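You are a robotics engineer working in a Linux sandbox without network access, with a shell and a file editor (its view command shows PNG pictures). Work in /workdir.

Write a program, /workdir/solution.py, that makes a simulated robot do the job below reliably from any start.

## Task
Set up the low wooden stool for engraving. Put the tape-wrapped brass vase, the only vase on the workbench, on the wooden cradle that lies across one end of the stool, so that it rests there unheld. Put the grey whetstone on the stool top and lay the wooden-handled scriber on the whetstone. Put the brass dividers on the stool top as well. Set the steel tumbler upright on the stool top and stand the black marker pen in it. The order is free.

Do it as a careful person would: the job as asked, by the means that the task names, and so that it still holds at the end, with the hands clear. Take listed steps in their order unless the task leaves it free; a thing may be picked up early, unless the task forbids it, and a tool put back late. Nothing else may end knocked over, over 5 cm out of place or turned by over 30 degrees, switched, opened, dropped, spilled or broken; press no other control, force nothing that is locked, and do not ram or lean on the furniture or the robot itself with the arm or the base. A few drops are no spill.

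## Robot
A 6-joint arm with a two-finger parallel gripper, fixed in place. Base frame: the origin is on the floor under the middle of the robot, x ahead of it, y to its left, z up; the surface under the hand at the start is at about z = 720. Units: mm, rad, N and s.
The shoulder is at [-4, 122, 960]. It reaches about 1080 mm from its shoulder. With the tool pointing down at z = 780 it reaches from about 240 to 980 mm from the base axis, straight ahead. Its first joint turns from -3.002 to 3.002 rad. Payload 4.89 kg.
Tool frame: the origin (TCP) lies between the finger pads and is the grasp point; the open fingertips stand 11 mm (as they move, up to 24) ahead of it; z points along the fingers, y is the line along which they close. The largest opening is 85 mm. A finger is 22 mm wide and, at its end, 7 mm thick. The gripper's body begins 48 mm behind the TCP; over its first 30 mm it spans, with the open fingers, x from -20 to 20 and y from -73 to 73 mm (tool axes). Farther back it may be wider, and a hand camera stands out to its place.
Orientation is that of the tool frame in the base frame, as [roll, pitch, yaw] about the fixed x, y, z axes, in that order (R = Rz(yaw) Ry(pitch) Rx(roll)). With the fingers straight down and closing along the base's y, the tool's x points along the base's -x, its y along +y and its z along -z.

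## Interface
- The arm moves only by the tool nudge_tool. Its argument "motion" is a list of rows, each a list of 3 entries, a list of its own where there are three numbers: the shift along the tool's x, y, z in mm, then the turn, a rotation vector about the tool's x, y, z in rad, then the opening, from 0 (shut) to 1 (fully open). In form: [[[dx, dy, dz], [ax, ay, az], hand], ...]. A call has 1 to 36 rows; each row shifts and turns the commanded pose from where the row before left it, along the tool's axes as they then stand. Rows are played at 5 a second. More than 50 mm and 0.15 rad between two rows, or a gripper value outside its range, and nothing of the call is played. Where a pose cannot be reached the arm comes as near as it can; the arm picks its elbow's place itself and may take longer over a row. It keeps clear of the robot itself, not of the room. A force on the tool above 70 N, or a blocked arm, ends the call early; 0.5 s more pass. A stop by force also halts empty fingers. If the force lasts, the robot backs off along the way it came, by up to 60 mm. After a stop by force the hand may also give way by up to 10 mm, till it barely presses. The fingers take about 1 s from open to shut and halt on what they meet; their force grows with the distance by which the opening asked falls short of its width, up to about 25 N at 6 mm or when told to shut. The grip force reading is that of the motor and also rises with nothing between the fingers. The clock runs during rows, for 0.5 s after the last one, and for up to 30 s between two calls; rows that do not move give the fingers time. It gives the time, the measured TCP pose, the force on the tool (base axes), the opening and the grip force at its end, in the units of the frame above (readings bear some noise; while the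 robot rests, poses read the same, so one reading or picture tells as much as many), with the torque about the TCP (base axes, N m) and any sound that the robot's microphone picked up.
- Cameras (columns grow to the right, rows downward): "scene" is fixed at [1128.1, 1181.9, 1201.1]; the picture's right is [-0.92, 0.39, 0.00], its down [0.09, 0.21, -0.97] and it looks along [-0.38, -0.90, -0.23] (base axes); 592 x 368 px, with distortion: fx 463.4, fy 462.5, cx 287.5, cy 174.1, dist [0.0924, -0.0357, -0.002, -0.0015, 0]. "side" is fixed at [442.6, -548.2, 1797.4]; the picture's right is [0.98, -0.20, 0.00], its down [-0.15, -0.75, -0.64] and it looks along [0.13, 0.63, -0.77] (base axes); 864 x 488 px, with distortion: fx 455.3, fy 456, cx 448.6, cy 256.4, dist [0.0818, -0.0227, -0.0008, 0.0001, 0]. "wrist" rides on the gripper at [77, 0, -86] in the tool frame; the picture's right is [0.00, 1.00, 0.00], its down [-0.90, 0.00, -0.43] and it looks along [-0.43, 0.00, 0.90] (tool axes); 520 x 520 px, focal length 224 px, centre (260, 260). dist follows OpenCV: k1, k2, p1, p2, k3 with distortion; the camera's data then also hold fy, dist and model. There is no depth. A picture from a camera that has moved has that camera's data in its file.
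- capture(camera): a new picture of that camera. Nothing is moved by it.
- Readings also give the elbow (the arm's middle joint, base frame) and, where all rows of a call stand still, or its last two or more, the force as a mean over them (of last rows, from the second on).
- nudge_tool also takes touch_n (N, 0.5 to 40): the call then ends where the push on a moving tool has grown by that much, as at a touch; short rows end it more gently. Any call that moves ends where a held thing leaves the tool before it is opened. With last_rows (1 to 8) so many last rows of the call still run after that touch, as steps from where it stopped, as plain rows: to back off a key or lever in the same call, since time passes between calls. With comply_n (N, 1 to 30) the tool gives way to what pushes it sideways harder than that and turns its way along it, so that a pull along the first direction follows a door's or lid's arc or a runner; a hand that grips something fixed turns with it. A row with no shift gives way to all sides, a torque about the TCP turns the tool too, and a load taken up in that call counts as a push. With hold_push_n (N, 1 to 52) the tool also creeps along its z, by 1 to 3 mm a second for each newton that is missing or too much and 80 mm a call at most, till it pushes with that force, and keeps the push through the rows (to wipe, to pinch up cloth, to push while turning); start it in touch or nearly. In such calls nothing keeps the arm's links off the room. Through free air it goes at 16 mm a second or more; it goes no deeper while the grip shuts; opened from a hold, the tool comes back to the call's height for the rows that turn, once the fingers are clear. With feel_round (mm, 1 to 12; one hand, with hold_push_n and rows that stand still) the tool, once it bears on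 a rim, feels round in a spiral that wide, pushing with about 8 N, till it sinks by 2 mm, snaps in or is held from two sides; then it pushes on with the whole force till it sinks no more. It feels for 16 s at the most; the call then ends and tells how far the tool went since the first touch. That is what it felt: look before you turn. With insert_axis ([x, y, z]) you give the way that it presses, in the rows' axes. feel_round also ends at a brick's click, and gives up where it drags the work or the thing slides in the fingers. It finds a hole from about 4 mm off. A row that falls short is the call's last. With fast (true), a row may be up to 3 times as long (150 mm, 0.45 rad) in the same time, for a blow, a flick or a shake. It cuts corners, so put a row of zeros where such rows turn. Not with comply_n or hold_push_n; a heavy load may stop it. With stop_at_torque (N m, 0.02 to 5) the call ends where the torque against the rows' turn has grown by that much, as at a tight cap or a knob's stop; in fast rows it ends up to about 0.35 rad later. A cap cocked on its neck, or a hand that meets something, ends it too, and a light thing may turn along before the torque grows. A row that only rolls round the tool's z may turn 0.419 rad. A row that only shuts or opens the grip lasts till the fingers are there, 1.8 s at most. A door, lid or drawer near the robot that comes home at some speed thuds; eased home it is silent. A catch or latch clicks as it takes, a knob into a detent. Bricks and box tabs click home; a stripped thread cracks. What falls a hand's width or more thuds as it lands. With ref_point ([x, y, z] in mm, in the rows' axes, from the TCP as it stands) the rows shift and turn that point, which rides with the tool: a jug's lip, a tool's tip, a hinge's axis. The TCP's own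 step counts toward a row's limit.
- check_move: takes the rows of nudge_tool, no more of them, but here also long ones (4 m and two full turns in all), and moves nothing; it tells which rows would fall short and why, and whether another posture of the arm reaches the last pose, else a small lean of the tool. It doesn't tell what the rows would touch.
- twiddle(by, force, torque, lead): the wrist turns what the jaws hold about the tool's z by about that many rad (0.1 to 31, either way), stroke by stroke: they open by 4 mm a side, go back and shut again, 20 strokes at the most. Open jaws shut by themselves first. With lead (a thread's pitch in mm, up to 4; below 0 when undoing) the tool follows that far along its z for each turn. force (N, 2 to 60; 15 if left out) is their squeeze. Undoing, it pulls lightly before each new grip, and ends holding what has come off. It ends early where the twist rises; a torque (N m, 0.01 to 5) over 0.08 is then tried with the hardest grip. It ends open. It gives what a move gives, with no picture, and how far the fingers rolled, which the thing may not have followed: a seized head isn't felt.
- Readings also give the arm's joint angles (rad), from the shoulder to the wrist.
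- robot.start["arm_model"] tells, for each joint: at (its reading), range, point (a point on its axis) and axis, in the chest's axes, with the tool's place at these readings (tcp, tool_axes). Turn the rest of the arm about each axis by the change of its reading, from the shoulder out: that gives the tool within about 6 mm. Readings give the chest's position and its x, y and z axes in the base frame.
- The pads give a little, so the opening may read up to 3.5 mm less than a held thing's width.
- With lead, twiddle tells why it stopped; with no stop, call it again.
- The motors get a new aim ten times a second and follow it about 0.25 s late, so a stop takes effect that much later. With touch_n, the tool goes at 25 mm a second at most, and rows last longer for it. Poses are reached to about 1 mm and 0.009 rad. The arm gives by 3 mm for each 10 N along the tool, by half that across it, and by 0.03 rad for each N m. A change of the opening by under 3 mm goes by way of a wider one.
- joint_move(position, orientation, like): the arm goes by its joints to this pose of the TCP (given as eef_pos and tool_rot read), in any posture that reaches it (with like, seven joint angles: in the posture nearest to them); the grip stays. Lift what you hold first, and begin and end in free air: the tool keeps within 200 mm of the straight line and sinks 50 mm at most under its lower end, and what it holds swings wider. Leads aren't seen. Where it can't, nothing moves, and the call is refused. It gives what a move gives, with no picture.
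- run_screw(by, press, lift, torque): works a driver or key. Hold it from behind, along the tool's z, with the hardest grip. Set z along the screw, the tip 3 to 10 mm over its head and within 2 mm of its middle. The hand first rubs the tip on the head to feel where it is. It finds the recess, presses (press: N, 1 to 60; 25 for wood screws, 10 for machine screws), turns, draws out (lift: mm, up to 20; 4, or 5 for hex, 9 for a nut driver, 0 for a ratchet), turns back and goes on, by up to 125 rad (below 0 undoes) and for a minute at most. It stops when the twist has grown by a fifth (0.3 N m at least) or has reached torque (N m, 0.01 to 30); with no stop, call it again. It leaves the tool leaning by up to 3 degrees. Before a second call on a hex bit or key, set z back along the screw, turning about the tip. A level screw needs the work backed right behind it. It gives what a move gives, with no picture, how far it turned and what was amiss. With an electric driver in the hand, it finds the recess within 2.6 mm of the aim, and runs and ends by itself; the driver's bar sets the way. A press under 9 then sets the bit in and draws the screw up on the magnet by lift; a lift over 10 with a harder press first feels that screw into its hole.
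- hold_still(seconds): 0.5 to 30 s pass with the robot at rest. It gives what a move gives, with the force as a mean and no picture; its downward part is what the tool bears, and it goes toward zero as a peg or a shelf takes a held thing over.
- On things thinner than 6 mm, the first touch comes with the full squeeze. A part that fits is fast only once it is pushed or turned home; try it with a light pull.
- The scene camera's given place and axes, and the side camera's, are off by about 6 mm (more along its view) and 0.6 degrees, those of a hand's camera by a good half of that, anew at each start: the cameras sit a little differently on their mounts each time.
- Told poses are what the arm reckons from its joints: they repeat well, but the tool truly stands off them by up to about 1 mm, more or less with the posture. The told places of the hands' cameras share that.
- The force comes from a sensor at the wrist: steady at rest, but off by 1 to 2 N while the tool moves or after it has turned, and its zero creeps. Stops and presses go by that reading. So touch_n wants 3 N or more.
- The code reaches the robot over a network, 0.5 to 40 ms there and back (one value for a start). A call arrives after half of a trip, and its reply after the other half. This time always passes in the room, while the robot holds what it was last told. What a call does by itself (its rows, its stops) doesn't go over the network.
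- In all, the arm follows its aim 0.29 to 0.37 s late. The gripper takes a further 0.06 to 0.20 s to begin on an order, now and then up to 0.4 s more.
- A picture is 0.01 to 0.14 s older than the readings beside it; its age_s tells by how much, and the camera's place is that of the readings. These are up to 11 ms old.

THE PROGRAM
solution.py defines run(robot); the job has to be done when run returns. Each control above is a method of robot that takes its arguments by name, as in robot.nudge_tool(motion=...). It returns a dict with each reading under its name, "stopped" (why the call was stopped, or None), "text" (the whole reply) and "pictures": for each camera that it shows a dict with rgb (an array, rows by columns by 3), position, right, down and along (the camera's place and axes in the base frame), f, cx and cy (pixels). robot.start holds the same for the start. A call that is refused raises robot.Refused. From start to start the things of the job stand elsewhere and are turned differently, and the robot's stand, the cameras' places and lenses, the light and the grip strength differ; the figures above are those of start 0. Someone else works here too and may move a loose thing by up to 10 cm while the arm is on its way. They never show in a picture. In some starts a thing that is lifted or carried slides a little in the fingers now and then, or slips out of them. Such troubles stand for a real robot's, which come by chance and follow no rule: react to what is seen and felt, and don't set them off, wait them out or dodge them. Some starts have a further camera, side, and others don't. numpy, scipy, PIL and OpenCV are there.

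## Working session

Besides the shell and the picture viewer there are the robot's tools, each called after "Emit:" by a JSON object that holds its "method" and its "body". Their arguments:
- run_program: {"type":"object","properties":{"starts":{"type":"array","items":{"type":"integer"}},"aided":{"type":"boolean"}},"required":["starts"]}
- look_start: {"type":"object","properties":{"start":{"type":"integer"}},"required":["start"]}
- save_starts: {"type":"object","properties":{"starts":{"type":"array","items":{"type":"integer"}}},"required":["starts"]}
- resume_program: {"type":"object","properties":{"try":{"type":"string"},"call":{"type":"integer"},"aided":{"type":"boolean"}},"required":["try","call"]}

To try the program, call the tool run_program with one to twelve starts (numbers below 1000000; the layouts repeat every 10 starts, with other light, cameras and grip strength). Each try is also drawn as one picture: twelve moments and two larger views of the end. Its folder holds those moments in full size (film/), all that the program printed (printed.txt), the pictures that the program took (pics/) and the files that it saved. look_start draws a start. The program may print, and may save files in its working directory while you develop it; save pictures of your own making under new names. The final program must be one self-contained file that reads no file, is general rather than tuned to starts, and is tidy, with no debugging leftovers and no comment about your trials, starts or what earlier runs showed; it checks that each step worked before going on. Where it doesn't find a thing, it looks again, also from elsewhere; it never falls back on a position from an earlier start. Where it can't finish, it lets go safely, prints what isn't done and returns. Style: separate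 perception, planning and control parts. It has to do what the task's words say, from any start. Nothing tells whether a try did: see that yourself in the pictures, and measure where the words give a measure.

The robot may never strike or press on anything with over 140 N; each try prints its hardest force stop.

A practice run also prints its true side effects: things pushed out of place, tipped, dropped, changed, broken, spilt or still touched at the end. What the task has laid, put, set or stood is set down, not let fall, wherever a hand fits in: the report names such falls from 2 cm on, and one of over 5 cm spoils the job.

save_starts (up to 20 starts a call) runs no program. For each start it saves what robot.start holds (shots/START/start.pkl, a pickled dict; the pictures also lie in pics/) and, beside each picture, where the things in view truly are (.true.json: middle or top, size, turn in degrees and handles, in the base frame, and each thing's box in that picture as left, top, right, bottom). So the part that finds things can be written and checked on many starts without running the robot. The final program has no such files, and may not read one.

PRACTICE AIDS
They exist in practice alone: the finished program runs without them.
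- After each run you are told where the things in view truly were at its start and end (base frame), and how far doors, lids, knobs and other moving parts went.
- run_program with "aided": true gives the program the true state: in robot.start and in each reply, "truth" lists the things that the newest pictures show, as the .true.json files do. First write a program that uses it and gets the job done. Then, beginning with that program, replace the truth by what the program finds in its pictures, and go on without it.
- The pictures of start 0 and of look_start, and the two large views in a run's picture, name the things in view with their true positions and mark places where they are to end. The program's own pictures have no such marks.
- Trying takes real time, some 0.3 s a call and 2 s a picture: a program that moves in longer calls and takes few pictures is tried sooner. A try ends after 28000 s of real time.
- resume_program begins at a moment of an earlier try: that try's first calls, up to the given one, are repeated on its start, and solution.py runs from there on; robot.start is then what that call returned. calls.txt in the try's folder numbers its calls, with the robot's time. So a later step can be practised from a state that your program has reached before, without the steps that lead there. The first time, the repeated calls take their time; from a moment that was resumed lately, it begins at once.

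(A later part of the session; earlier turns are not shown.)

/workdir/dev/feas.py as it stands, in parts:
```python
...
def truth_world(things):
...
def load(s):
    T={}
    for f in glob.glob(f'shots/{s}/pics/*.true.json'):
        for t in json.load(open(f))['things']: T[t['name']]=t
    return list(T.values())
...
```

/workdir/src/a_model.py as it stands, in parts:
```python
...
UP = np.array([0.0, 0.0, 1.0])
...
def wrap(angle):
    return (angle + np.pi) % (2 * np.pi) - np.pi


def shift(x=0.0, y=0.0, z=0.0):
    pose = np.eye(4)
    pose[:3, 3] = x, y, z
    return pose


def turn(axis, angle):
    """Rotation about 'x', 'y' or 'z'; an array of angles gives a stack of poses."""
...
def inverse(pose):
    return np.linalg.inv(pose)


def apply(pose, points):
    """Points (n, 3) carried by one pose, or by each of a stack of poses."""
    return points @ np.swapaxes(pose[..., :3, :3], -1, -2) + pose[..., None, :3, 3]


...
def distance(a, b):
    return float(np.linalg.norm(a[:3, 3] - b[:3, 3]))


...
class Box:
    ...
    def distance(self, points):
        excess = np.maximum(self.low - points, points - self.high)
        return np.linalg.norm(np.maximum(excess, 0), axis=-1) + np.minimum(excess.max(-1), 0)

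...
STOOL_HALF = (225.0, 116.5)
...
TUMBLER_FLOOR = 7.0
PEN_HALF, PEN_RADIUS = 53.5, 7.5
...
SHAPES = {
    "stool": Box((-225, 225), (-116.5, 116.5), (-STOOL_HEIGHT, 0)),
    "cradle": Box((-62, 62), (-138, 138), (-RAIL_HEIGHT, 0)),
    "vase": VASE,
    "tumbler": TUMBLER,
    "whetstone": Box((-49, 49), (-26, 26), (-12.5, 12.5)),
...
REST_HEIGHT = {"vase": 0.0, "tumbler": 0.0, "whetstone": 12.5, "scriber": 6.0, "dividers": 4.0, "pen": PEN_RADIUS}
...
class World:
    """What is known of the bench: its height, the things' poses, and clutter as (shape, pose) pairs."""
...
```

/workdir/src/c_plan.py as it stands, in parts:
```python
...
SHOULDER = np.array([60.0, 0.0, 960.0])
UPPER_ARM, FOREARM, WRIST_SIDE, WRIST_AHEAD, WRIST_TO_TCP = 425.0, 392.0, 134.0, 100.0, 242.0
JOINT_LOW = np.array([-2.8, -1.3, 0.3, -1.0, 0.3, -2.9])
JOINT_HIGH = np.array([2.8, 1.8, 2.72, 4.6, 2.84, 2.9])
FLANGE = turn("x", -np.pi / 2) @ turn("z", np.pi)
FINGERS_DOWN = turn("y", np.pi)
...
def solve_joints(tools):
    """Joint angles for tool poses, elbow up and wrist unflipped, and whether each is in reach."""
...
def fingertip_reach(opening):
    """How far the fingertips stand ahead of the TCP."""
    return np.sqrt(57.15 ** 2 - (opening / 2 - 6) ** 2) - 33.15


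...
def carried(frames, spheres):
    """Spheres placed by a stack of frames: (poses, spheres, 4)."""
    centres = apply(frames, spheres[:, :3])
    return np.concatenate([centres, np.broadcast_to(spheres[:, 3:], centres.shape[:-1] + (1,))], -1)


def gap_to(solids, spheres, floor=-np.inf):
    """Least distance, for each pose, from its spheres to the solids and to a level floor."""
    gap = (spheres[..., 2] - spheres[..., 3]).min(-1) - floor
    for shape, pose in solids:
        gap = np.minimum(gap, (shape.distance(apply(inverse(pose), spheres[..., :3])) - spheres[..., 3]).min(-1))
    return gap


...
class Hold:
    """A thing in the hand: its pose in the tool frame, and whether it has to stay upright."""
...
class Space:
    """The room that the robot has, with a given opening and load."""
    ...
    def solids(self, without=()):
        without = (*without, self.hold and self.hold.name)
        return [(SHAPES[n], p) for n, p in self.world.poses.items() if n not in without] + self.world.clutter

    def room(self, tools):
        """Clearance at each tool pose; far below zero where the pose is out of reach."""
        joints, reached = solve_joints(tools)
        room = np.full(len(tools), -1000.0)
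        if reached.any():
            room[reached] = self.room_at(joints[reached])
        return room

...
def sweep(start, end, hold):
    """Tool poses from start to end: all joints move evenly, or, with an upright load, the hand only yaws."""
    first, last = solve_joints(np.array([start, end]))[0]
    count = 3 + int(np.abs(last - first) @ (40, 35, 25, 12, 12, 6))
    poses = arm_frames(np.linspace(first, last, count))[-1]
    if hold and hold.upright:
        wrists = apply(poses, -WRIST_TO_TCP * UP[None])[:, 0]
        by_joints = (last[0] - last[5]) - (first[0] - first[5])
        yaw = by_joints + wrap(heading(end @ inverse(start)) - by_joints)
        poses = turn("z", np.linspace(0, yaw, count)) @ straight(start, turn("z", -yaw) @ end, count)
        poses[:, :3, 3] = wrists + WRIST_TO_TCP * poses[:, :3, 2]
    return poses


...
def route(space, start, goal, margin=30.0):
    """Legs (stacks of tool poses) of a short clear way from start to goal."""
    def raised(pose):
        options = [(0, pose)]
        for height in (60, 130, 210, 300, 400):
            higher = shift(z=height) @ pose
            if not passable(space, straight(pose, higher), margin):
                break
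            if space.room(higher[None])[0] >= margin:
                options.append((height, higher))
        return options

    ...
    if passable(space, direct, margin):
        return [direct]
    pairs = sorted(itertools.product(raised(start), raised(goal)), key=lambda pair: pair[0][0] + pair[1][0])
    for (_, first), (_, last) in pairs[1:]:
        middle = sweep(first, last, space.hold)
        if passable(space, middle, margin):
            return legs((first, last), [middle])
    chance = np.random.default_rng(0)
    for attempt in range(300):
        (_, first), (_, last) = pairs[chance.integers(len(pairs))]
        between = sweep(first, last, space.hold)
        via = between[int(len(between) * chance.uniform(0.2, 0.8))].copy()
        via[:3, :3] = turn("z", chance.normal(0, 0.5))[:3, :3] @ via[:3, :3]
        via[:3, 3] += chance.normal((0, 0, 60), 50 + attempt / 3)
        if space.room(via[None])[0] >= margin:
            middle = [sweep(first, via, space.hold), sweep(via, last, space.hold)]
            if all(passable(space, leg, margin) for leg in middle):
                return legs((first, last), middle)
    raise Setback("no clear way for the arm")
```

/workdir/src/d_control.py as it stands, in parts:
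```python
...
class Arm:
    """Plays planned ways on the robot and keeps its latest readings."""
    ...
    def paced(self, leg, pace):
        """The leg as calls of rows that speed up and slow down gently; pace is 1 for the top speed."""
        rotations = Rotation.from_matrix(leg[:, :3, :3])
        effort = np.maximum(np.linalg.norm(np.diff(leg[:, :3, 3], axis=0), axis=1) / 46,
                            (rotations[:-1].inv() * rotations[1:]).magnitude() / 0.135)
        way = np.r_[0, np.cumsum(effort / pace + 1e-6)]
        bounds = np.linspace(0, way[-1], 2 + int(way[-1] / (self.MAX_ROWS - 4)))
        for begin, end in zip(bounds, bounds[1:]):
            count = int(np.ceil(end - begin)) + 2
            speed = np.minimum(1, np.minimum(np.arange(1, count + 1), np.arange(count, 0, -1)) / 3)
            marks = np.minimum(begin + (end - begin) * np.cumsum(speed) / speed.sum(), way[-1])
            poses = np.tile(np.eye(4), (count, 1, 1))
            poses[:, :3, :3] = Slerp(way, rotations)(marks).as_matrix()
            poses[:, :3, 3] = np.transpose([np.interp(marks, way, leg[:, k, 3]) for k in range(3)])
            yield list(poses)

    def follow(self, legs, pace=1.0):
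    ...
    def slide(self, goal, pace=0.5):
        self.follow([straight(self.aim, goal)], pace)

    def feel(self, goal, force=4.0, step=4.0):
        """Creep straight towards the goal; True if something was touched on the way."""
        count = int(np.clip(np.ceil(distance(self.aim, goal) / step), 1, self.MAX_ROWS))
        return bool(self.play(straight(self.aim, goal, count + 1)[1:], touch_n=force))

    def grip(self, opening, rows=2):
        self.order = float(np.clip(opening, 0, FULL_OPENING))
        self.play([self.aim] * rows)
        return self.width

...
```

View /workdir/tmp/a.png

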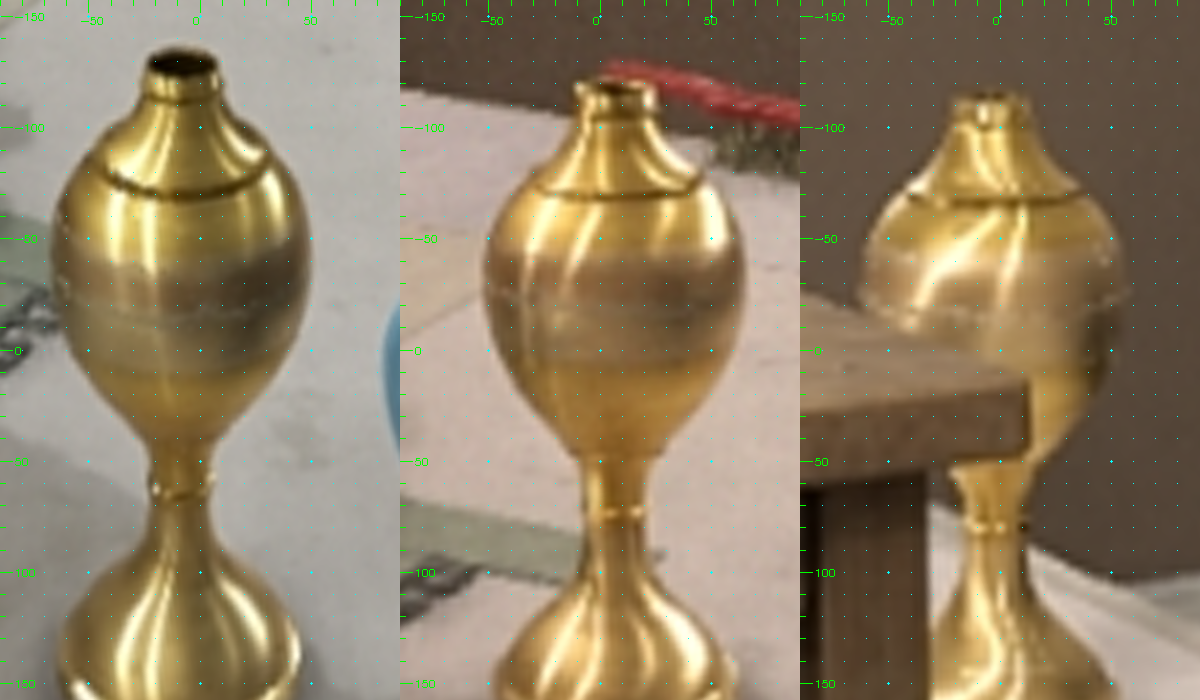

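```bash
cd /workdir; cat > dev/feas2.py <<'E'
import sys;sys.path.insert(0,'dev')
from feas import *
yaws=np.radians(np.arange(-180,180,10))
for s in (0,1,2,3,4,15,6,7,8,9):
    w=truth_world(load(s));print('==',s,w.poses['vase'][:2,3])
    for h,th,ahead,f in ((75,20,5,0),(70,27,8,0),(66,35,10,0),(75,5,5,np.pi),(75,15,8,np.pi)):
        G=turn('z',yaws)@shift(z=h)@turn('y',-np.radians(90-th))@turn('z',f)@FINGERS_DOWN@shift(z=-ahead)
        sp=Space(w,60,touching=('vase',))
        P=w.poses['vase']@G
        pre=w.poses['vase']@turn('z',yaws)@shift(-70,0,10)@inverse(turn('z',yaws))@G
        hold=Hold('vase',inverse(G[0]),True)
        r=np.minimum(np.minimum(sp.room(P),sp.room(pre)),Space(w,30,hold).room(shift(z=60)@P))
        print(h,th,'%d pick '%f,' '.join('%3d'%v if v>-9 else '  .' for v in r))
        w2=World(poses=dict(w.poses));w2.poses['vase']=shift(*w.poses['cradle'][:3,3]);sp=Space(w2,60,touching=('vase',))
        P=w2.poses['vase']@G;r=np.minimum(sp.room(P),Space(w,30,hold).room(shift(z=40)@P))
        if s in(0,2): print(h,th,'%d place'%f,' '.join('%3d'%v if v>-9 else '  .' for v in r))
E
python dev/feas2.py
```

```text
== 0 [ 374. -169.]
75 20 0 pick    .   .  14  -5   .   .   .  -6  -4   .   .   .   .   .   .   .   .   .   .   .   .   .  14  14   .   .   .   .   .   .   .   .   .   .   .   .
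75 20 0 place   .   .   .   .   .   .   .   .   .   .   .   .   .  14  14  14  14  14  14  14  14  14  14  14  14  14   .   .   .   .   .   .   .   .   .   .
70 27 0 pick    .   6   6   .   .   .   .   0   6   6  -4   .   .   .   .   .   .   .   .   .   .   .   6   6   6   6   .   .   .   .   .   .   .   .   .   .
70 27 0 place   .   .   .   .   .   .   .   .   .   .   .   .   .   6   6   6   6   6   6   6   6   6   6   6   6   6   .   .   .   .   .   .   .   .   .   .
66 35 0 pick   -5  -5   .   .   .   .   .  -5  -5  -5   .   .   .   .   .   .   .   .   .   .   .   .  -5  -5  -5  -5  -5   .   .   .   .   .   .   .   .   .
66 35 0 place   .   .   .   .   .   .   .   .   .   .   .   .   .  -5  -5  -5  -5  -5  -5  -5  -5  -5  -5  -5  -5  -5   .   .   .   .   .   .   .   .   .   .
75 5 3 pick   24  24  24   .   .   .   .   .   .   .   .   .   .   .   .   .   .   .   .   .   .   .  24  24  24  24  24  24  24  24  24  24  24  24  24  24
75 5 3 place   .   .   .   .   .   .   .   .   .   .   .   .   .   .   .   .   .   .   .   .   .   .   .   .   .   .   .   .   .   .   .   .   .   .   .   .
75 15 3 pick    6   6   6   .   .   .   .   .   .   .   .   .   .   .   .   .   .   .   .   .   .   .   6   6   6   6   6   6   6   6   6   6   6   6   6   6
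75 15 3 place   .   .   .   .   .   .   .   .   .   .   .   .   .   6   6   .   .   .   .   .   .   .   6   6   6   .   .   .   .   .   .   .   .   .   .   .
== 1 [417. 120.]
75 20 0 pick    .   .   .   .   .   .   .   .  -4   .   .   .  -5  -5   .   .   .   .   .   .   .   .   .   .   .  14  14  14  14   .   .   .   .   .   .   .
70 27 0 pick    .   .   .   .   .   .   .   .   .   .   .   .   6   6   6   .   .   .   .   .   .   .   .   .   .   6   6   6   6   6   6   .   .   .   .   .
66 35 0 pick    .   .   .   .   .   .   .   .   .   .   .  -7  -5  -5  -5  -5   .   .   .   .   .   .   .   .   .  -5  -5  -5  -5  -5  -5  -5   .   .   .   .
75 5 3 pick    .   .   .   .   .   .   .   .   .   .   .   .   .   .   .   .   .   .   .   .   .   .   .   .  24  24  24  24  24  24  24  16  -2   .   .   .
75 15 3 pick    .   .   .   .   .   .   .   .   .   .   .   .   .   .   .   .   .   .   .   .   .   .   .   .   .   6   6   6   6   6   6   6  -2   .   .   .
== 2 [377.  13.]
75 20 0 pick    .   .   .   .   .   .   .   .   .   .   .  -3   .   .   .   .   .   .   .   .   .   .   .   .  14   .   .   .   .   .   .   .   .   .   .   .
75 20 0 place   .   .   .   .   .   .   .   .   .   .   .   .   .   .   .   .  14  14  14  14  14  14  14  14  14  14  14  14  14   .   .   .   .   .   .   .
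70 27 0 pick    .   .   .   .   .   .   .   .   .   .  -6   6   .   .   .   .   .   .   .   .   .   .   .   .   6   6   6   6   .   .   .   .   .   .   .   .
70 27 0 place   .   .   .   .   .   .   .   .   .   .   .   .   .   .   .   .   6   6   6   6   6   6   6   6   6   6   6   6   6   .   .   .   .   .   .   .
66 35 0 pick    .   .   .  -5  -7   .   .   .   .   .  -5  -5   .   .   .   .   .   .   .   .   .   .   .   .   .  -5  -5  -5  -5   .   .   .   .   .   .   .
66 35 0 place   .   .   .   .   .   .   .   .   .   .   .   .   .   .   .   .  -5  -5  -5  -5  -5  -5  -5  -5  -5  -5  -5  -5  -5   .   .   .   .   .   .   .
75 5 3 pick   24  24  24  23   .   .   .   .   .   .   .   .   .   .   .   .   .   .   .   .   .   .   .   .  24  24  24  24  24  24  24  24  24  24  24  24
75 5 3 place   .   .   .   .   .   .   .   .   .   .   .   .   .   .   .   .   .   .   .   .   .   .   .   .   .   .   .   .   .   .   .   .   .   .   .   .
75 15 3 pick    6   6   6   6   .   .   .   .   .   .   .   .   .   .   .   .   .   .   .   .   .   .   .   .   6   6   6   6   6   6   6   6   6   6   6   6
75 15 3 place   .   .   .   .   .   .   .   .   .   .   .   .   .   .   .   .   6   6   .   .   .   .   .   .   .   6   6   6   .   .   .   .   .   .   .   .
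== 3 [346. -24.]
75 20 0 pick    .   .   .   .   .   .   1   .   .   .  -6   .   .   .   .   .   .   .   .   .   .   .   .   .   .   .   .   .   .   .   .   .   .   .   .   .
70 27 0 pick    .   .   .   .   .   .   .   .   .   .   6   .   .   .   .   .   .   .   .   .   .   .   .   .   6   6   .   .   .   .   .   .   .   .   .   .
66 35 0 pick    .   .   .   .   .   .   .   .   .  -7  -5   .   .   .   .   .   .   .   .   .   .   .   .   .  -5  -5  -5  -5   .   .   .   .   .   .   .   .
75 5 3 pick   24   2   .   .   .   .   .   .   .   .   .   .   .   .   .   .   .   .   .   .   .   .   .   .  -8  24  24  24  24  24  24  24  24  24  24  24
75 15 3 pick    6   0   .   .   .   .   .   .   .   .   .   .   .   .   .   .   .   .   .   .   .   .   .   .   6   6   6   6   6   6   6   6   6   6   6   6
== 4 [ 459. -156.]
75 20 0 pick    .   .   .  -3   .   .   .   .   2   0   0   .   .   .   .   .   .   .   .   .  14  14  14  14  14  14   .   .   .   .   .   .   .   .   .   .
70 27 0 pick    .   6   6   .   .   .   .   .   6   6   6   6  -2   .   .   .   .   .   .   .   .   6   6   6   6   6   6   6   .   .   .   .   .   .   .   .
66 35 0 pick   -5  -5   .   .   .   .   .  -5  -5  -5  -5  -5  -5   .   .   .   .   .   .   .   .  -5  -5  -5  -5  -5  -5  -5  -5   .   .   .   .   .   .   .
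75 5 3 pick   24  -3   0  14   .   .   .   .   .   .   .   .   .   .   .   .   .   .   .   .   .  24  24  24  24  24  24  24  24  24  24  24  24  24  24  24
75 15 3 pick    6   6   6   6   .   .   .   .   .   .   .   .   .   .   .   .   .   .   .   .   6   6   6   6   6   6   6   6   6   6   6   6   6   6   6   6
== 15 [270. 268.]
75 20 0 pick    .   .   .   .   .   .   .   .   .   .  14  14  -6   .   .  -5  -1   .   .   .   .   .   .   .   .   .   .   .   .  14  14  14   .   .   .   .
70 27 0 pick    .   .   .   .   .   .   .   .   .   6   6   .   .   .   .  -2   6  -3   .   .   .   .   .   .   .   .   .   .   .   6   6   6   1   .   .   .
66 35 0 pick    .   .   .   .   .   .   .   .  -5  -5   .   .   .   .   .  -5  -5  -5   .   .   .   .   .   .   .   .   .   .   .  -5  -5  -5  -5   .   .   .
75 5 3 pick    .   .   .   .   .  -4  24  24  24  24  24  22   .   .   .   .   .   .   .   .   .   .   .   .   .   .   .   .  24  24  24  24  -6   .   .   .
75 15 3 pick    .   .   .   .   .   6   6   6   6   6   6  -7   .   .   .   .   .   .   .   .   .   .   .   .   .   .   .   .   .   6   6   6  -6   .   .   .
== 6 [ 438. -137.]
75 20 0 pick    .   .   .   .   .   .   .   .   .   .   .   .   .   .   .   .   .   .   .   .   .  14  14  14  14  14   .   .   .   .   .   .   .   .   .   .
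70 27 0 pick    .   .   .   .   .   .   .   .   2   2   2   3   .   .   .   .   .   .   .   .   .   6   6   6   6   6   6   .   .   .   .   .   .   .   .   .
66 35 0 pick    .   .   .   .   .   .   .   .  -5  -5  -5  -5   .   .   .   .   .   .   .   .   .  -5  -5  -5  -5  -5  -5  -5   .   .   .   .   .   .   .   .
75 5 3 pick    .   .   .   .   .   .   .   .   .   .   .   .   .   .   .   .   .   .   .   .   .  12  24  24  24  24  24  24  24  24  24  -3   .   .   .   .
75 15 3 pick    .   .   .   .   .   .   .   .   .   .   .   .   .   .   .   .   .   .   .   .   .   6   6   6   6   6   6   6   6   6   6  -3   .   .   .   .
== 7 [315.  84.]
75 20 0 pick    .   .   .   .   .   .   .   2   2   .   .   .  -8   .   .   .   .   .   .   .   .   .   .   .   .   .   .   .   .   .   .   .   .   .   .   .
70 27 0 pick    .   .   .   .   .  -5   6   6   .   .   .   .  -3   .   .   .   .   .   .   .   .   .   .   .   .   .   .   .   .   .   .   .   .   .   .   .
66 35 0 pick    .   .   .   .   .  -5  -5   .   .   .   .   .   .   .   .   .   .   .   .   .   .   .   .   .   .   .   .  -5  -5  -5   .   .   .   .   .   .
75 5 3 pick    .   .   .   .   .   .   .  12  15   .   .   .   .   .   .   .   .   .   .   .   .   .   .   .   .   .   .   .  20  24  24  24  24  24  24  -7
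75 15 3 pick    .   .   .   .   .   .  -4   6   .   .   .   .   .   .   .   .   .   .   .   .   .   .   .   .   .   .   .  -7   6   6   6   6   6   6   6  -7
== 8 [452.  11.]
75 20 0 pick    .   .   .   .   .   .   .   .   .   .  -7  -7  -7   .   .   .   .   .   .   .   .   .   .  14  14  14  14  14   .   .   .   .   .   .   .   .
70 27 0 pick    .   .   .   .   .   .   .   .   .   .   4   6   6   6   .   .   .   .   .   .   .   .   .   6   6   6   6   6   6   .   .   .   .   .   .   .
66 35 0 pick    .   .   .   .   .   .   .   .   .   .  -5  -5  -5  -5   .   .   .   .   .   .   .   .   .   .  -5  -5  -5  -5  -5  -5  -5   .   .   .   .   .
75 5 3 pick   24  17   .   .   .   .   .   .   .   .   .   .   .   .   .   .   .   .   .   .   .   .   .  24  24  24  24  24  24  24  24  24  24  24  24  24
75 15 3 pick    6   6   .   .   .   .   .   .   .   .   .   .   .   .   .   .   .   .   .   .   .   .   .   6   6   6   6   6   6   6   6   6   6   6   6   6
== 9 [ 344. -118.]
75 20 0 pick    .   .   .  -5   .   .   .   .  -6  -7   .   .   .   .   .   .   .   .   .   .   .   .   .   .   .   .   .   .   .   .   .   .   .   .   .   .
70 27 0 pick    .   6   6  -1   .   .   .   .   5   6   .   .   .   .   .   .   .   .   .   .   .   .   .   6   6   .   .   .   .   .   .   .   .   .   .   .
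66 35 0 pick   -5  -5  -5   .   .   .   .   .  -5   .   .   .   .   .   .   .   .   .   .   .   .   .   .  -5  -5  -5  -5   .   .   .   .   .   .   .   .   .
75 5 3 pick   24  24  24   .   .   .   .   .   .   .   .   .   .   .   .   .   .   .   .   .   .   .   .  24  24  24  24  24  24  24  24  24  24  24  24  24
75 15 3 pick    6   6   6   .   .   .   .   .   .   .   .   .   .   .   .   .   .   .   .   .   .   .   .   6   6   6   6   6   6   6   6   6   6   6   6   6
```

```bash
cd /workdir; cat > src/c_task.py <<'E'
@dataclass
class Grasp:
    """A way to take a thing. `tool` and `ready` (where the last approach begins) are in the thing's frame."""
    tool: np.ndarray
    ready: np.ndarray
    opening: float          # before the fingers shut
    width: float            # once they have shut
    release: float          # to let go
    cost: float
    grounded: bool = False  # the fingertips feel for the support first


SPINS = np.radians(np.arange(-180, 180, 10))


def vase_grasps():
    """From the side: by the stem, under the belly, or failing that by the collar."""
    kinds = [(75, 20, 5, 0, 28, 0), (72, 24, 6, 0, 28, 3), (70, 28, 9, 0, 28, 8), (76, 10, 4, np.pi, 28, 15),
             (274, 35, 4, 0, 33, 90)]
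    for (height, dip, short, flip, width, cost), spin in itertools.product(kinds, SPINS):
        hand = shift(z=height) @ turn("y", np.radians(dip - 90)) @ turn("z", flip) @ FINGERS_DOWN @ shift(z=-short)
        yield Grasp(turn("z", spin) @ hand, turn("z", spin) @ shift(-80, 0, 20) @ hand, 66, width, 66, cost)


def tumbler_grasps():
    """By the rim, one finger inside."""
    for spin, lean, flip in itertools.product(SPINS[::2], (0, 15, -15, 30, -30), (0, np.pi)):
        tool = (turn("z", spin) @ shift(0, 38.6, 96 + abs(lean) / 6) @ turn("x", -0.08) @ turn("y", np.radians(lean))
                @ turn("z", flip) @ FINGERS_DOWN @ shift(z=-12))
        yield Grasp(tool, shift(z=75) @ tool, 30, 7, 24, 0.3 * abs(lean))


def lying_grasps(name):
    """From above, across a thing that lies along its x. The pen is taken aslant, by its cap, to be stood up."""
    places, leans, opening, width = {"whetstone": ((0, -12, 12), (0, 15, -15, 28, -28), 82, 52),
                                     "scriber": ((-14, -24), (0, 15, -15, 28, -28), 38, 12),
                                     "dividers": ((-22, -8, -36), (0, 15, -15, 28, -28), 50, 18),
                                     "pen": ((36, 28), (45, 38, 52), 42, 17)}[name]
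    grounded = name != "whetstone"
    for place, lean, flip, squeezed in itertools.product(places, leans, (0, np.pi), (False, True)):
        tip = 1 - REST_HEIGHT[name] + 11 * abs(np.sin(np.radians(lean))) + (0 if grounded else 4)
        tool = (shift(place, 0, tip) @ turn("y", np.radians(lean)) @ turn("z", flip) @ FINGERS_DOWN
                @ shift(z=-fingertip_reach(width)))
        cost = 0.4 * abs(lean - leans[0]) + 0.6 * abs(place - places[0]) + 12 * squeezed
        yield Grasp(tool, shift(z=60) @ tool, width + 15 if squeezed else opening, width, width + 15, cost, grounded)


def grasps(name):
    return list(vase_grasps() if name == "vase" else tumbler_grasps() if name == "tumbler" else lying_grasps(name))


SUPPORT = {"vase": "cradle", "whetstone": "stool", "scriber": "whetstone", "dividers": "stool", "tumbler": "stool",
           "pen": "tumbler"}
LAYOUT = {"whetstone": (-135, 50), "dividers": (-80, -72), "tumbler": (-12, 14)}  # on the stool top, where it is free


def free_spots(world, name, count=5):
    """The best free places on the stool top, as (pose, cost)."""
    turns = (0,) if name == "tumbler" else (0, 0.35, -0.35, np.pi / 2)
    options = np.array(list(itertools.product(range(-120, 121, 15), range(-120, 121, 15), turns)))
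    local = turn("z", options[:, 2])
    local[:, :3, 3] = np.c_[options[:, :2] + LAYOUT[name], np.full(len(local), REST_HEIGHT[name])]
    hull = SHAPES[name].hull()
    from_edge = (STOOL_HALF - np.abs(apply(local, hull)[..., :2])).min((1, 2))
    poses = world.poses["stool"] @ local
    others = [(SHAPES[n], p) for n, p in world.poses.items() if n not in (name, "stool")]
    gap = gap_to(others, carried(poses, np.c_[hull, np.zeros(len(hull))]))
    cost = 0.15 * np.hypot(*options[:, :2].T) + 12 * np.abs(options[:, 2]) + 2 * np.maximum(0, 30 - gap)
    return [(poses[k], cost[k]) for k in np.argsort(cost) if from_edge[k] >= 20 and gap[k] >= 10][:count]


def goals(world, name):
    """Poses in which a thing may be set down, with their costs."""
    base = world.poses[SUPPORT[name]]
    if name == "vase":
        options = [(base @ turn("z", spin), 0) for spin in SPINS]
    elif name == "tumbler":
        options = [(pose @ turn("z", spin), cost) for pose, cost in free_spots(world, name, 3) for spin in SPINS[::2]]
    elif name == "pen":
        options = [(base @ turn("z", spin) @ shift(foot, 0, TUMBLER_FLOOR + 2) @ turn("y", -np.pi / 2 + np.radians(lean))
                    @ shift(PEN_HALF), 0.5 * lean) for spin in SPINS[::2] for foot, lean in ((-5, 9), (-12, 14), (-17, 19))]
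    else:
        on_top = base @ shift(z=REST_HEIGHT["whetstone"] + REST_HEIGHT[name])
        spots = [(on_top, 0)] if name == "scriber" else free_spots(world, name)
        options = [(pose @ turn("z", flip), cost) for pose, cost in spots for flip in (0, np.pi)]
    poses, costs = zip(*options)
    return np.array(poses), np.array(costs, float)


def strain(tools):
    """A cost that grows as the joints near their limits."""
    joints = solve_joints(tools)[0]
    slack = np.minimum(joints - JOINT_LOW, JOINT_HIGH - joints)
    return 40 * np.maximum(0, 0.35 - slack).sum(-1) + 1.5 * np.abs(joints[..., 5])


def rate(*checks):
    """Cost of each candidate from its (space, tool poses, clearance needed) checks; infinite where one fails."""
    cost = strain(checks[0][1])
    for space, tools, needed in checks:
        alive = np.flatnonzero(np.isfinite(cost))
        spare = space.room(tools[alive]) - needed
        cost[alive] += np.where(spare < 0, np.inf, 0.7 * np.maximum(0, 15 - spare))
    return cost


HOVER = {"pen": 135.0}  # how far over its goal a thing arrives, if not by the usual height
USUAL_HOVER = 45.0


def plan_places(world, hold, grasp):
    """Ways to set the held thing down, best first, as (cost, tool there, tool above, tool withdrawn)."""
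    poses, cost = goals(world, hold.name)
    there = poses @ inverse(hold.pose)
    above = shift(z=HOVER.get(hold.name, USUAL_HOVER)) @ there
    away = poses @ grasp.ready @ inverse(grasp.tool) @ inverse(hold.pose) if hold.name == "vase" else shift(z=80) @ there
    cost = cost + rate((Space(world, grasp.release, hold, touching=(SUPPORT[hold.name], "stool")), there, 3),
                       (Space(world, grasp.width, hold), above, 8),
                       (Space(world, grasp.release, touching=(hold.name,)), away, 8))
    return [(cost[k], there[k], above[k], away[k]) for k in np.argsort(cost) if np.isfinite(cost[k])]


def plan_grasps(world, name):
    """Grasps with which the thing can be both taken and set down, best first."""
    pose, options = world.poses[name], grasps(name)
    under = [n for n in ("stool", "whetstone") if n != name and n in world.poses and rests_on(world, pose, n)]
    cost = np.array([grasp.cost for grasp in options], float)
    for opening in {grasp.opening for grasp in options}:
        group = np.flatnonzero([grasp.opening == opening for grasp in options])
        tools, ready = pose @ np.array([(options[k].tool, options[k].ready) for k in group]).swapaxes(0, 1)
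        lifted = Space(world, opening, touching=(name,))
        lifted.world = World(world.bench, {n: p for n, p in world.poses.items() if n != name}, world.clutter)
        cost[group] += rate((Space(world, opening, touching=(name, *under)), tools, 2),
                            (Space(world, opening), ready, 6), (lifted, shift(z=70) @ tools, 6))
    plans = []
    for k in np.argsort(cost):
        if not np.isfinite(cost[k]) or len(plans) == 8:
            break
        places = plan_places(world, Hold(name, inverse(options[k].tool)), options[k])
        if places:
            plans.append((cost[k] + places[0][0], k))
    return [options[k] for _, k in sorted(plans)]


def rests_on(world, pose, name):
    """Whether the pose is over the top of that box-shaped thing."""
    local, top = apply(inverse(world.poses[name]), pose[None, :3, 3])[0], SHAPES[name].high
    return bool((np.abs(local[:2]) < top[:2]).all() and -4 < local[2] - top[2] < 70)


def survey_poses():
    """Tool poses that show the reachable bench from well above: a near ring and, on the way back, a far one."""
    def ring(radius, height, lean, azimuths):
        return [shift(*SHOULDER[:2], height) @ turn("z", np.radians(azimuth)) @ shift(radius)
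                @ turn("y", -np.radians(lean)) @ FINGERS_DOWN for azimuth in azimuths]
    return ring(400, 1150, 0, (95, 65, 35, 5, -25, -55)) + ring(720, 1220, 10, (-35, -10, 15, 40, 65))


CAMERA_ON_TOOL = shift(77, 0, -86) @ turn("y", -0.443) @ turn("z", np.pi / 2)


def plan_views(world, opening, start, target, reach, without=()):
    """Tool poses that show a point from about that far off with nothing in between, best first."""
    leans = (0, 15, 30, 45)
    options = np.array(list(itertools.product(SPINS[::2], np.radians(leans), (1.0, 1.25))))
    cameras = shift(*target) @ turn("z", options[:, 0]) @ turn("y", -options[:, 1]) @ FINGERS_DOWN @ turn("z", np.pi / 2)
    cameras[:, :3, 3] -= reach * options[:, 2:] * cameras[:, :3, 2]
    tools = cameras @ turn("x", -0.25) @ inverse(CAMERA_ON_TOOL)
    sightlines = np.linspace(target + 25 * UP, cameras[:, :3, 3], 16, axis=1)
    space = Space(world, opening)
    hidden = gap_to(space.solids(without), np.concatenate([sightlines, np.full((len(tools), 16, 1), 12)], -1)) < 0
    travel = np.abs(solve_joints(tools)[0] - solve_joints(start)[0]) @ (6, 4, 4, 3, 3, 3)
    cost = rate((space, tools, 20)) + travel + 14 * options[:, 1] + 30 * (options[:, 2] - 1) + 100 * hidden
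    return [tools[k] for k in np.argsort(cost) if np.isfinite(cost[k])]


E
cat > dev/ex7.py <<'E'
np.set_printoptions(precision=1,suppress=True,linewidth=220)
import pickle,time
def truth_poses(things):
    P={}
    for t in things:
        n=t['name'];c=t.get('centre',t.get('top'));y=np.radians(t.get('yaw',0))
        if 'brass vase' in n: P['vase']=shift(c[0],c[1],c[2]-136.5)
        elif 'tumbler' in n: P['tumbler']=shift(c[0],c[1],c[2]-61)
        elif 'stool top' in n: P['stool']=shift(*c)@turn('z',y-np.pi/2)@shift(66)
        elif 'vase cradle' in n: P['cradle']=shift(*c)@turn('z',y-np.pi/2)@shift(-21,-2,19)
        elif 'whetstone' in n: P['whetstone']=shift(*c)@turn('z',y+np.pi/2)
        elif 'scriber' in n: P['scriber']=shift(*c)@turn('z',y)@shift(-2,0,1)
        elif 'brass dividers' in n: P['dividers']=shift(*c)@turn('z',y)
        elif 'marker pen' in n: P['pen']=shift(*c)@turn('z',y+np.pi/2)@shift(5.5)
    return P
KEY={'vase':'brass vase','pen':'marker pen','dividers':'brass div'}
def run(robot):
    a=Arm(robot);w=World();w.poses=truth_poses(robot.start['truth'])
    LOG=[dict(p,cam=c,tag='start',tool=a.tool,truth=robot.start['truth'],width=a.width) for c,p in robot.start['pictures'].items()]
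    def show(tag):
        r=a.state
        print(' ',tag,r['t'],r['eef_pos'],'F',r['wrist_force'],'w',r['width'],(r['stopped'] or '')[:60])
    def look(name,tag,cam='wrist',hold=None):
        r=robot.capture(camera=cam)
        LOG.append(dict(r['pictures'][cam],cam=cam,tag=f'{name} {tag}',tool=a.tool,truth=r['truth'],width=a.width))
        P=truth_poses(r['truth'])
        for n,p in P.items():
            if n in w.poses and (n!=name or tag in('view','hover','ready')) and distance(p,w.poses[n])>5 and tag!='after': print('   MOVED',n,w.poses[n][:3,3],p[:3,3],'tool',a.tool[:3,3])
        tilt=0
        for t in r['truth']:
            if KEY.get(name,name) in t['name'] and name!='stool':
                tilt=t.get('tilt')
                if hold or tag=='after': print('     ',name,tag,t.get('centre'),t.get('yaw'),t.get('tilt'),'in hand',apply(inverse(a.tool),np.array([t['centre']]))[0] if hold else '')
        w.poses.update(P);return tilt
    def go(goal,hold=None,pace=1): a.follow(route(Space(w,a.width,hold),a.aim,goal),pace)
    def view(name,reach,tag='view'):
        c=w.poses[name][:3,3]+UP*{'vase':140,'tumbler':70}.get(name,0)
        go(plan_views(w,a.width,a.aim,c,reach,(name,'tumbler' if name=='pen' else ''))[0]);return look(name,tag)
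    for k,p in enumerate(survey_poses()): go(p);look('survey',k)
    view('stool',400);view('cradle',300)
    def move(name):
        a.grip(85)
        tilt=view(name,330 if name=='vase' else 240)
        if name in('vase','tumbler') and tilt>20: print('LYING');return True
        for _ in range(3):
            V=w.poses[name];t0=time.time();G=plan_grasps(w,name)
            if not G: print('NO GRASP');return True
            g=G[0];a.order=g.opening;print(' grasp',name,g.cost,g.tool[:3,2],solve_joints(V@g.tool)[0],round(time.time()-t0,1))
            go(V@g.ready);look(name,'ready')
            if distance(V,w.poses[name])<4:break
        P=V@g.tool
        if g.grounded:
            a.slide(shift(z=14)@P);a.feel(shift(z=-12)@P,4,2);show('touch');print('   planned',P[:3,3])
            a.slide(a.tool@shift(z=fingertip_reach(g.opening)-fingertip_reach(g.width))@inverse(a.tool)@shift(z=1)@a.tool)
        elif a.feel(P,4,5): show('BUMP')
        a.grip(0,3);show('shut');hold=Hold(name,inverse(a.tool)@V,name in('vase','tumbler'));look(name,'shut',hold=hold)
        a.slide(shift(z=50)@a.aim,.3);show('up');look(name,'up',hold=hold)
        for c,there,above,away in plan_places(w,hold,g):
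            try: legs=route(Space(w,a.width,hold),a.aim,above);break
            except Setback: print('no route')
        a.follow(legs,.6);show('over');look(name,'over',hold=hold)
        a.slide(shift(z=35 if name=='pen' else 20)@there,.3);a.feel(shift(z=-8)@there,3,2);show('touch');print('   planned',there[:3,3]);look(name,'down',hold=hold)
        a.grip(g.release,3);show('open');a.slide(away@inverse(there)@a.aim);look(name,'after')
        a.order=85;view(name,330 if name=='vase' else 240,'after');return True
    for name in SUPPORT:
        print('-----',name)
        for attempt in range(2):
            try:
                move(name);break
            except Setback as e:
                print('SETBACK',e,a.state['text'][-60:]);show('at');a.grip(85);a.load();look(name,'after','side' if 'side' in robot.start['pictures'] else 'scene')
                for k,p in enumerate(survey_poses()[1:-1]):
                    try: go(p);look(name,f'resurvey')
                    except Setback as e: print(e)
    pickle.dump(LOG,open('log.pkl','wb'))
E
cat > dev/t1.py <<'E'
import sys,time;sys.path.insert(0,'dev')
from feas import load
exec(''.join(open(f).read() for f in ('src/a_model.py','src/c_plan.py','src/c_task.py','src/d_control.py','dev/ex7.py')))
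for s in (0,1,2,3,4,15,6,7,8,9):
    w=World();w.poses=truth_poses(load(s));print('==',s)
    S=survey_poses();print(Space(w,85).room(np.array(S)));cur=S[-1]
    for name in SUPPORT:
        t=time.time();v=plan_views(w,85,cur,w.poses[name][:3,3],260,(name,));route(Space(w,85),cur,v[0]);cur=v[0]
        G=plan_grasps(w,name);t1=time.time()-t
        if not G: print(name,'NONE');continue
        g=G[0];V=w.poses[name];route(Space(w,g.opening),cur,V@g.ready)
        hold=Hold(name,inverse(g.tool),name in('vase','tumbler'));pl=plan_places(w,hold,g);n=0
        for c,there,above,away in pl:
            try: legs=route(Space(w,g.width,hold),shift(z=50)@V@g.tool,above);break
            except Setback: n+=1
        print(name,len(G),g.cost,g.opening,solve_joints(V@g.tool)[0],solve_joints(there)[0],round(c),n,len(legs),max(l[:,2,3].max() for l in legs).round(),round(t1,1),round(time.time()-t,1))
        w.poses[name]=there@hold.pose;cur=away
E
python dev/t1.py
```

```text
== 0
[-79.4  -2.8 121.7 184.  148.7 164.8 184.  184.  184.  184.  184. ]
vase 8 0 66 [-1.5  0.5  2.4  1.7  0.8 -2.8] [0.  0.8 1.2 3.3 1.6 0. ] 0 0 3 1195.0 0.3 1.0
whetstone 8 0.0 82 [0.4 0.4 2.3 2.8 1.6 0.9] [0.1 0.4 1.4 1.8 1.6 0.1] 0 0 2 1046.0 0.6 0.9
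scriber 8 0.0 38 [ 0.1  0.9  0.6  1.5  1.6 -0.1] [0.1 0.4 1.3 1.8 1.6 0.1] 0 0 1 1074.0 0.1 0.2
dividers 8 6.0 50 [-0.1  0.3  2.4  2.5  1.5  0.2] [-0.1  0.6  1.1  1.4  1.6 -0.1] 0 0 2 1064.0 0.7 1.0
tumbler 8 4.5 30 [0.5 1.1 0.7 2.1 1.5 0.2] [-0.   0.5  1.2  1.9  1.5 -0. ] 0 0 3 1190.0 0.6 0.8
pen 8 0.0 42 [0.2 0.7 2.4 3.2 0.8 1.8] [0.  0.4 1.5 2.5 1.6 0. ] 6 0 3 1357.0 0.4 0.8
== 1
[-79.4  -2.8 121.7 149.6 152.1 130.4 149.4 184.  184.  184.  184. ]
vase 8 0 66 [-0.7  0.5  2.4  1.8  0.7 -2.7] [0.1 0.7 1.4 3.3 1.7 0. ] 0 0 2 1185.0 0.3 1.7
whetstone 8 0.0 82 [0.5 0.5 2.2 2.7 1.6 0.6] [0.2 0.3 1.5 1.9 1.6 0.2] 0 0 3 1105.0 0.6 0.9
scriber 8 0.0 38 [ 0.2  0.8  0.8  1.6  1.6 -0. ] [0.2 0.4 1.4 1.8 1.6 0.2] 0 0 1 1072.0 0.1 0.1
dividers 8 11.200000000000001 50 [0.3 0.3 2.4 2.2 1.5 0.2] [-0.   0.7  1.   1.2  1.6 -0. ] 0 0 3 1112.0 0.6 1.0
tumbler 8 9.0 30 [ 0.8  1.2  0.7  2.4  1.4 -0.1] [0.  0.3 1.6 2.4 1.5 0.1] 0 0 2 1191.0 0.5 0.8
pen 8 0.0 42 [0.3 0.7 2.4 3.5 0.8 2. ] [0.1 0.3 1.6 2.5 1.6 0.1] 6 0 3 1357.0 0.4 0.8
== 2
[-79.4  -2.8 121.7 159.6 127.6  78.3 121.  170.6 184.  184.  184. ]
vase 8 15 66 [-0.4  0.8  1.8  1.2  1.6 -0. ] [ 0.8  1.2  0.6  3.   2.6 -2.9] 31 2 3 1357.0 0.2 5.4
whetstone 8 0.0 82 [1.2 0.4 2.3 2.7 1.6 1.1] [ 0.5  0.4  1.5  1.9  1.6 -0.3] 0 0 3 1105.0 0.5 0.8
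scriber 8 0.0 38 [ 0.6  0.9  0.7  1.5  1.6 -0.4] [ 0.5  0.4  1.4  1.8  1.6 -0.3] 0 0 1 1073.0 0.1 0.2
dividers 8 0.0 50 [ 0.2  0.4  2.4  2.8  1.6 -1.5] [ 0.3  0.5  1.3  1.8  1.6 -0.5] 1 0 2 1105.0 0.7 1.2
tumbler 8 0.0 30 [ 1.3  0.7  1.5  2.2  1.5 -0.1] [ 0.4  0.7  0.8  1.5  1.5 -0. ] 0 0 2 1188.0 0.7 0.9
pen 8 0.0 42 [0.3 0.4 2.5 2.5 0.9 0.9] [0.5 0.4 1.5 2.5 1.6 0. ] 6 0 3 1357.0 0.4 0.7
== 3
[-79.4  -2.8 121.7 172.4 116.9  58.2 109.6 162.  184.  184.  184. ]
vase 8 15 66 [-0.5  0.7  1.9  1.2  1.6 -0. ] [ 0.3  1.   0.9  3.2  2.6 -2.9] 28 3 3 1357.0 0.2 7.8
whetstone 8 0.0 82 [ 0.9  0.6  2.   2.6  1.6 -1.3] [0.2 0.3 1.5 1.9 1.6 0.2] 0 0 2 1175.0 0.5 0.7
scriber 8 0.0 38 [ 0.2  0.8  0.8  1.6  1.6 -0. ] [0.2 0.4 1.4 1.8 1.6 0.2] 0 0 1 1072.0 0.1 0.1
dividers 8 6.0 50 [ 0.7  0.3  2.6  2.7  1.8 -1.1] [-0.   0.6  1.1  1.4  1.6 -0. ] 0 0 4 1177.0 0.6 1.0
tumbler 8 0.0 30 [ 0.6  1.1  0.7  1.8  1.5 -0.1] [0.  0.5 1.  1.6 1.5 0. ] 0 0 3 1188.0 0.6 0.8
pen 8 0.0 42 [0.3 0.7 2.4 3.5 0.8 2. ] [0.1 0.3 1.6 2.5 1.6 0.1] 6 0 3 1357.0 0.4 0.8
== 4
[-79.4  -2.8 121.7 184.  146.6 184.  184.  184.  184.  184.  184. ]
vase 8 0 66 [-1.3  0.5  2.3  1.8  0.6 -2.6] [0.1 0.8 1.2 3.2 1.7 0. ] 0 0 3 1195.0 0.4 1.1
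whetstone 8 0.0 82 [0.8 0.5 2.1 2.6 1.6 0.5] [0.2 0.5 1.4 1.8 1.6 0.2] 0 0 2 1175.0 0.6 0.8
scriber 8 6.0 38 [ 0.2  0.7  1.   2.   1.6 -0. ] [0.2 0.3 1.5 2.2 1.6 0.2] 0 0 1 1073.0 0.1 0.1
dividers 8 11.200000000000001 50 [-0.1  0.3  2.4  2.2  1.5  0.2] [-0.   0.8  0.7  1.1  1.6 -0. ] 0 0 2 1076.0 0.7 0.9
tumbler 8 0.0 30 [0.5 1.  0.8 1.9 1.5 0.2] [0.  0.7 0.8 1.5 1.5 0. ] 0 0 3 1188.0 0.6 0.8
pen 8 0.0 42 [0.3 0.7 2.3 3.3 0.8 2. ] [0.1 0.4 1.5 2.5 1.6 0.1] 6 0 3 1357.0 0.4 0.8
== 15
[-79.4  -2.8 121.7 112.7  96.2 135.1  97.1 104.  140.9 184.  184. ]
vase 8 0 66 [1.  0.6 2.  1.6 2.4 2.7] [-0.2  0.9  0.8  1.7  0.3 -1.6] 16 14 3 1357.0 0.2 53.4Traceback (most recent call last):
  File "/workdir/dev/t1.py", line 8, in <module>
    t=time.time();v=plan_views(w,85,cur,w.poses[name][:3,3],260,(name,));route(Space(w,85),cur,v[0]);cur=v[0]
                                                                         ~~~~~^^^^^^^^^^^^^^^^^^^^^^
  File "<string>", line 377, in route
Setback: no clear way for the arm
```

```bash
cd /workdir; python - <<'E'
import re
s=open('src/c_plan.py').read()
s=s.replace("JOINT_LOW = np.array([-2.8, -1.3, 0.3, -1.0, 0.3, -2.9])","JOINT_LOW = np.array([-2.8, -1.3, 0.3, -1.0, 0.16, -2.9])").replace("JOINT_HIGH = np.array([2.8, 1.8, 2.72, 4.6, 2.84, 2.9])","JOINT_HIGH = np.array([2.8, 1.8, 2.72, 4.6, 2.98, 2.9])")
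s=s.replace("for height in (60, 130, 210, 300, 400):","for height in (40, 90, 150, 210, 270, 330, 400, 480):")
s=s.replace("for attempt in range(300):","for attempt in range(120):").replace("50 + attempt / 3","50 + attempt")
s=s.replace("count = 3 + int(np.abs(last - first) @ (40, 35, 25, 12, 12, 6))","count = 3 + int(np.abs(last - first) @ (40, 35, 25, 20, 12, 12))")
open('src/c_plan.py','w').write(s)
s=open('src/c_task.py').read()
s=s.replace('''def plan_places(world, hold, grasp):
''','''def travel(start, tools):
    """A cost for the way that the joints have to go."""
    return np.abs(solve_joints(tools)[0] - solve_joints(start)[0]) @ (6, 4, 4, 3, 3, 3)


def plan_places(world, start, hold, grasp):
''')
s=s.replace('''    cost = cost + rate((Space(world, grasp.release, hold, touching=(SUPPORT[hold.name], "stool")), there, 3),
                       (Space(world, grasp.width, hold), above, 8),
                       (Space(world, grasp.release, touching=(hold.name,)), away, 8))
''','''    cost += travel(start, there) + rate(
        (Space(world, grasp.release, hold, touching=(SUPPORT[hold.name], "stool")), there, 3),
        (Space(world, grasp.width, hold), above, 8), (Space(world, grasp.release, touching=(hold.name,)), away, 8))
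''')
s=s.replace("plan_places(world, Hold(name, inverse(options[k].tool)), options[k])","plan_places(world, pose @ options[k].tool, Hold(name, inverse(options[k].tool)), options[k])")
s=s.replace('''    travel = np.abs(solve_joints(tools)[0] - solve_joints(start)[0]) @ (6, 4, 4, 3, 3, 3)
    cost = rate((space, tools, 20)) + travel + ''','''    cost = rate((space, tools, 20)) + travel(start, tools) + ''')
s=s.replace("len(plans) == 8","len(plans) == 14")
s=s.replace("return ring(400, 1150, 0, (95, 65, 35, 5, -25, -55)) + ","return ring(540, 1150, -10, (88, 62)) + ring(420, 1150, 0, (35, 5, -25, -55)) + ")
open('src/c_task.py','w').write(s)
s=open('src/d_control.py').read()
s=s.replace('''        effort = np.maximum(np.linalg.norm(np.diff(leg[:, :3, 3], axis=0), axis=1) / 46,
                            (rotations[:-1].inv() * rotations[1:]).magnitude() / 0.135)
''','''        effort = np.max([np.linalg.norm(np.diff(leg[:, :3, 3], axis=0), axis=1) / 46,
                         (rotations[:-1].inv() * rotations[1:]).magnitude() / 0.135,
                         np.abs(wrap(np.diff(solve_joints(leg)[0], axis=0))).max(1) / 0.18], 0)
''')
open('src/d_control.py','w').write(s)
for f in ('dev/t1.py','dev/ex7.py'):
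    s=open(f).read()
    s=s.replace("plan_places(w,hold,g)","plan_places(w,V@g.tool,hold,g)")
    open(f,'w').write(s)
E
python dev/t1.py
```

```text
== 0
[184.  184.  166.2 184.  152.8 166.9 184.  184.  184.  184.  184. ]Traceback (most recent call last):
  File "/workdir/dev/t1.py", line 16, in <module>
    print(name,len(G),g.cost,g.opening,solve_joints(V@g.tool)[0],solve_joints(there)[0],round(c),n,len(legs),max(l[:,2,3].max() for l in legs).round(),round(t1,1),round(time.time()-t,1))
                                                                                                       ^^^^
NameError: name 'legs' is not defined
```

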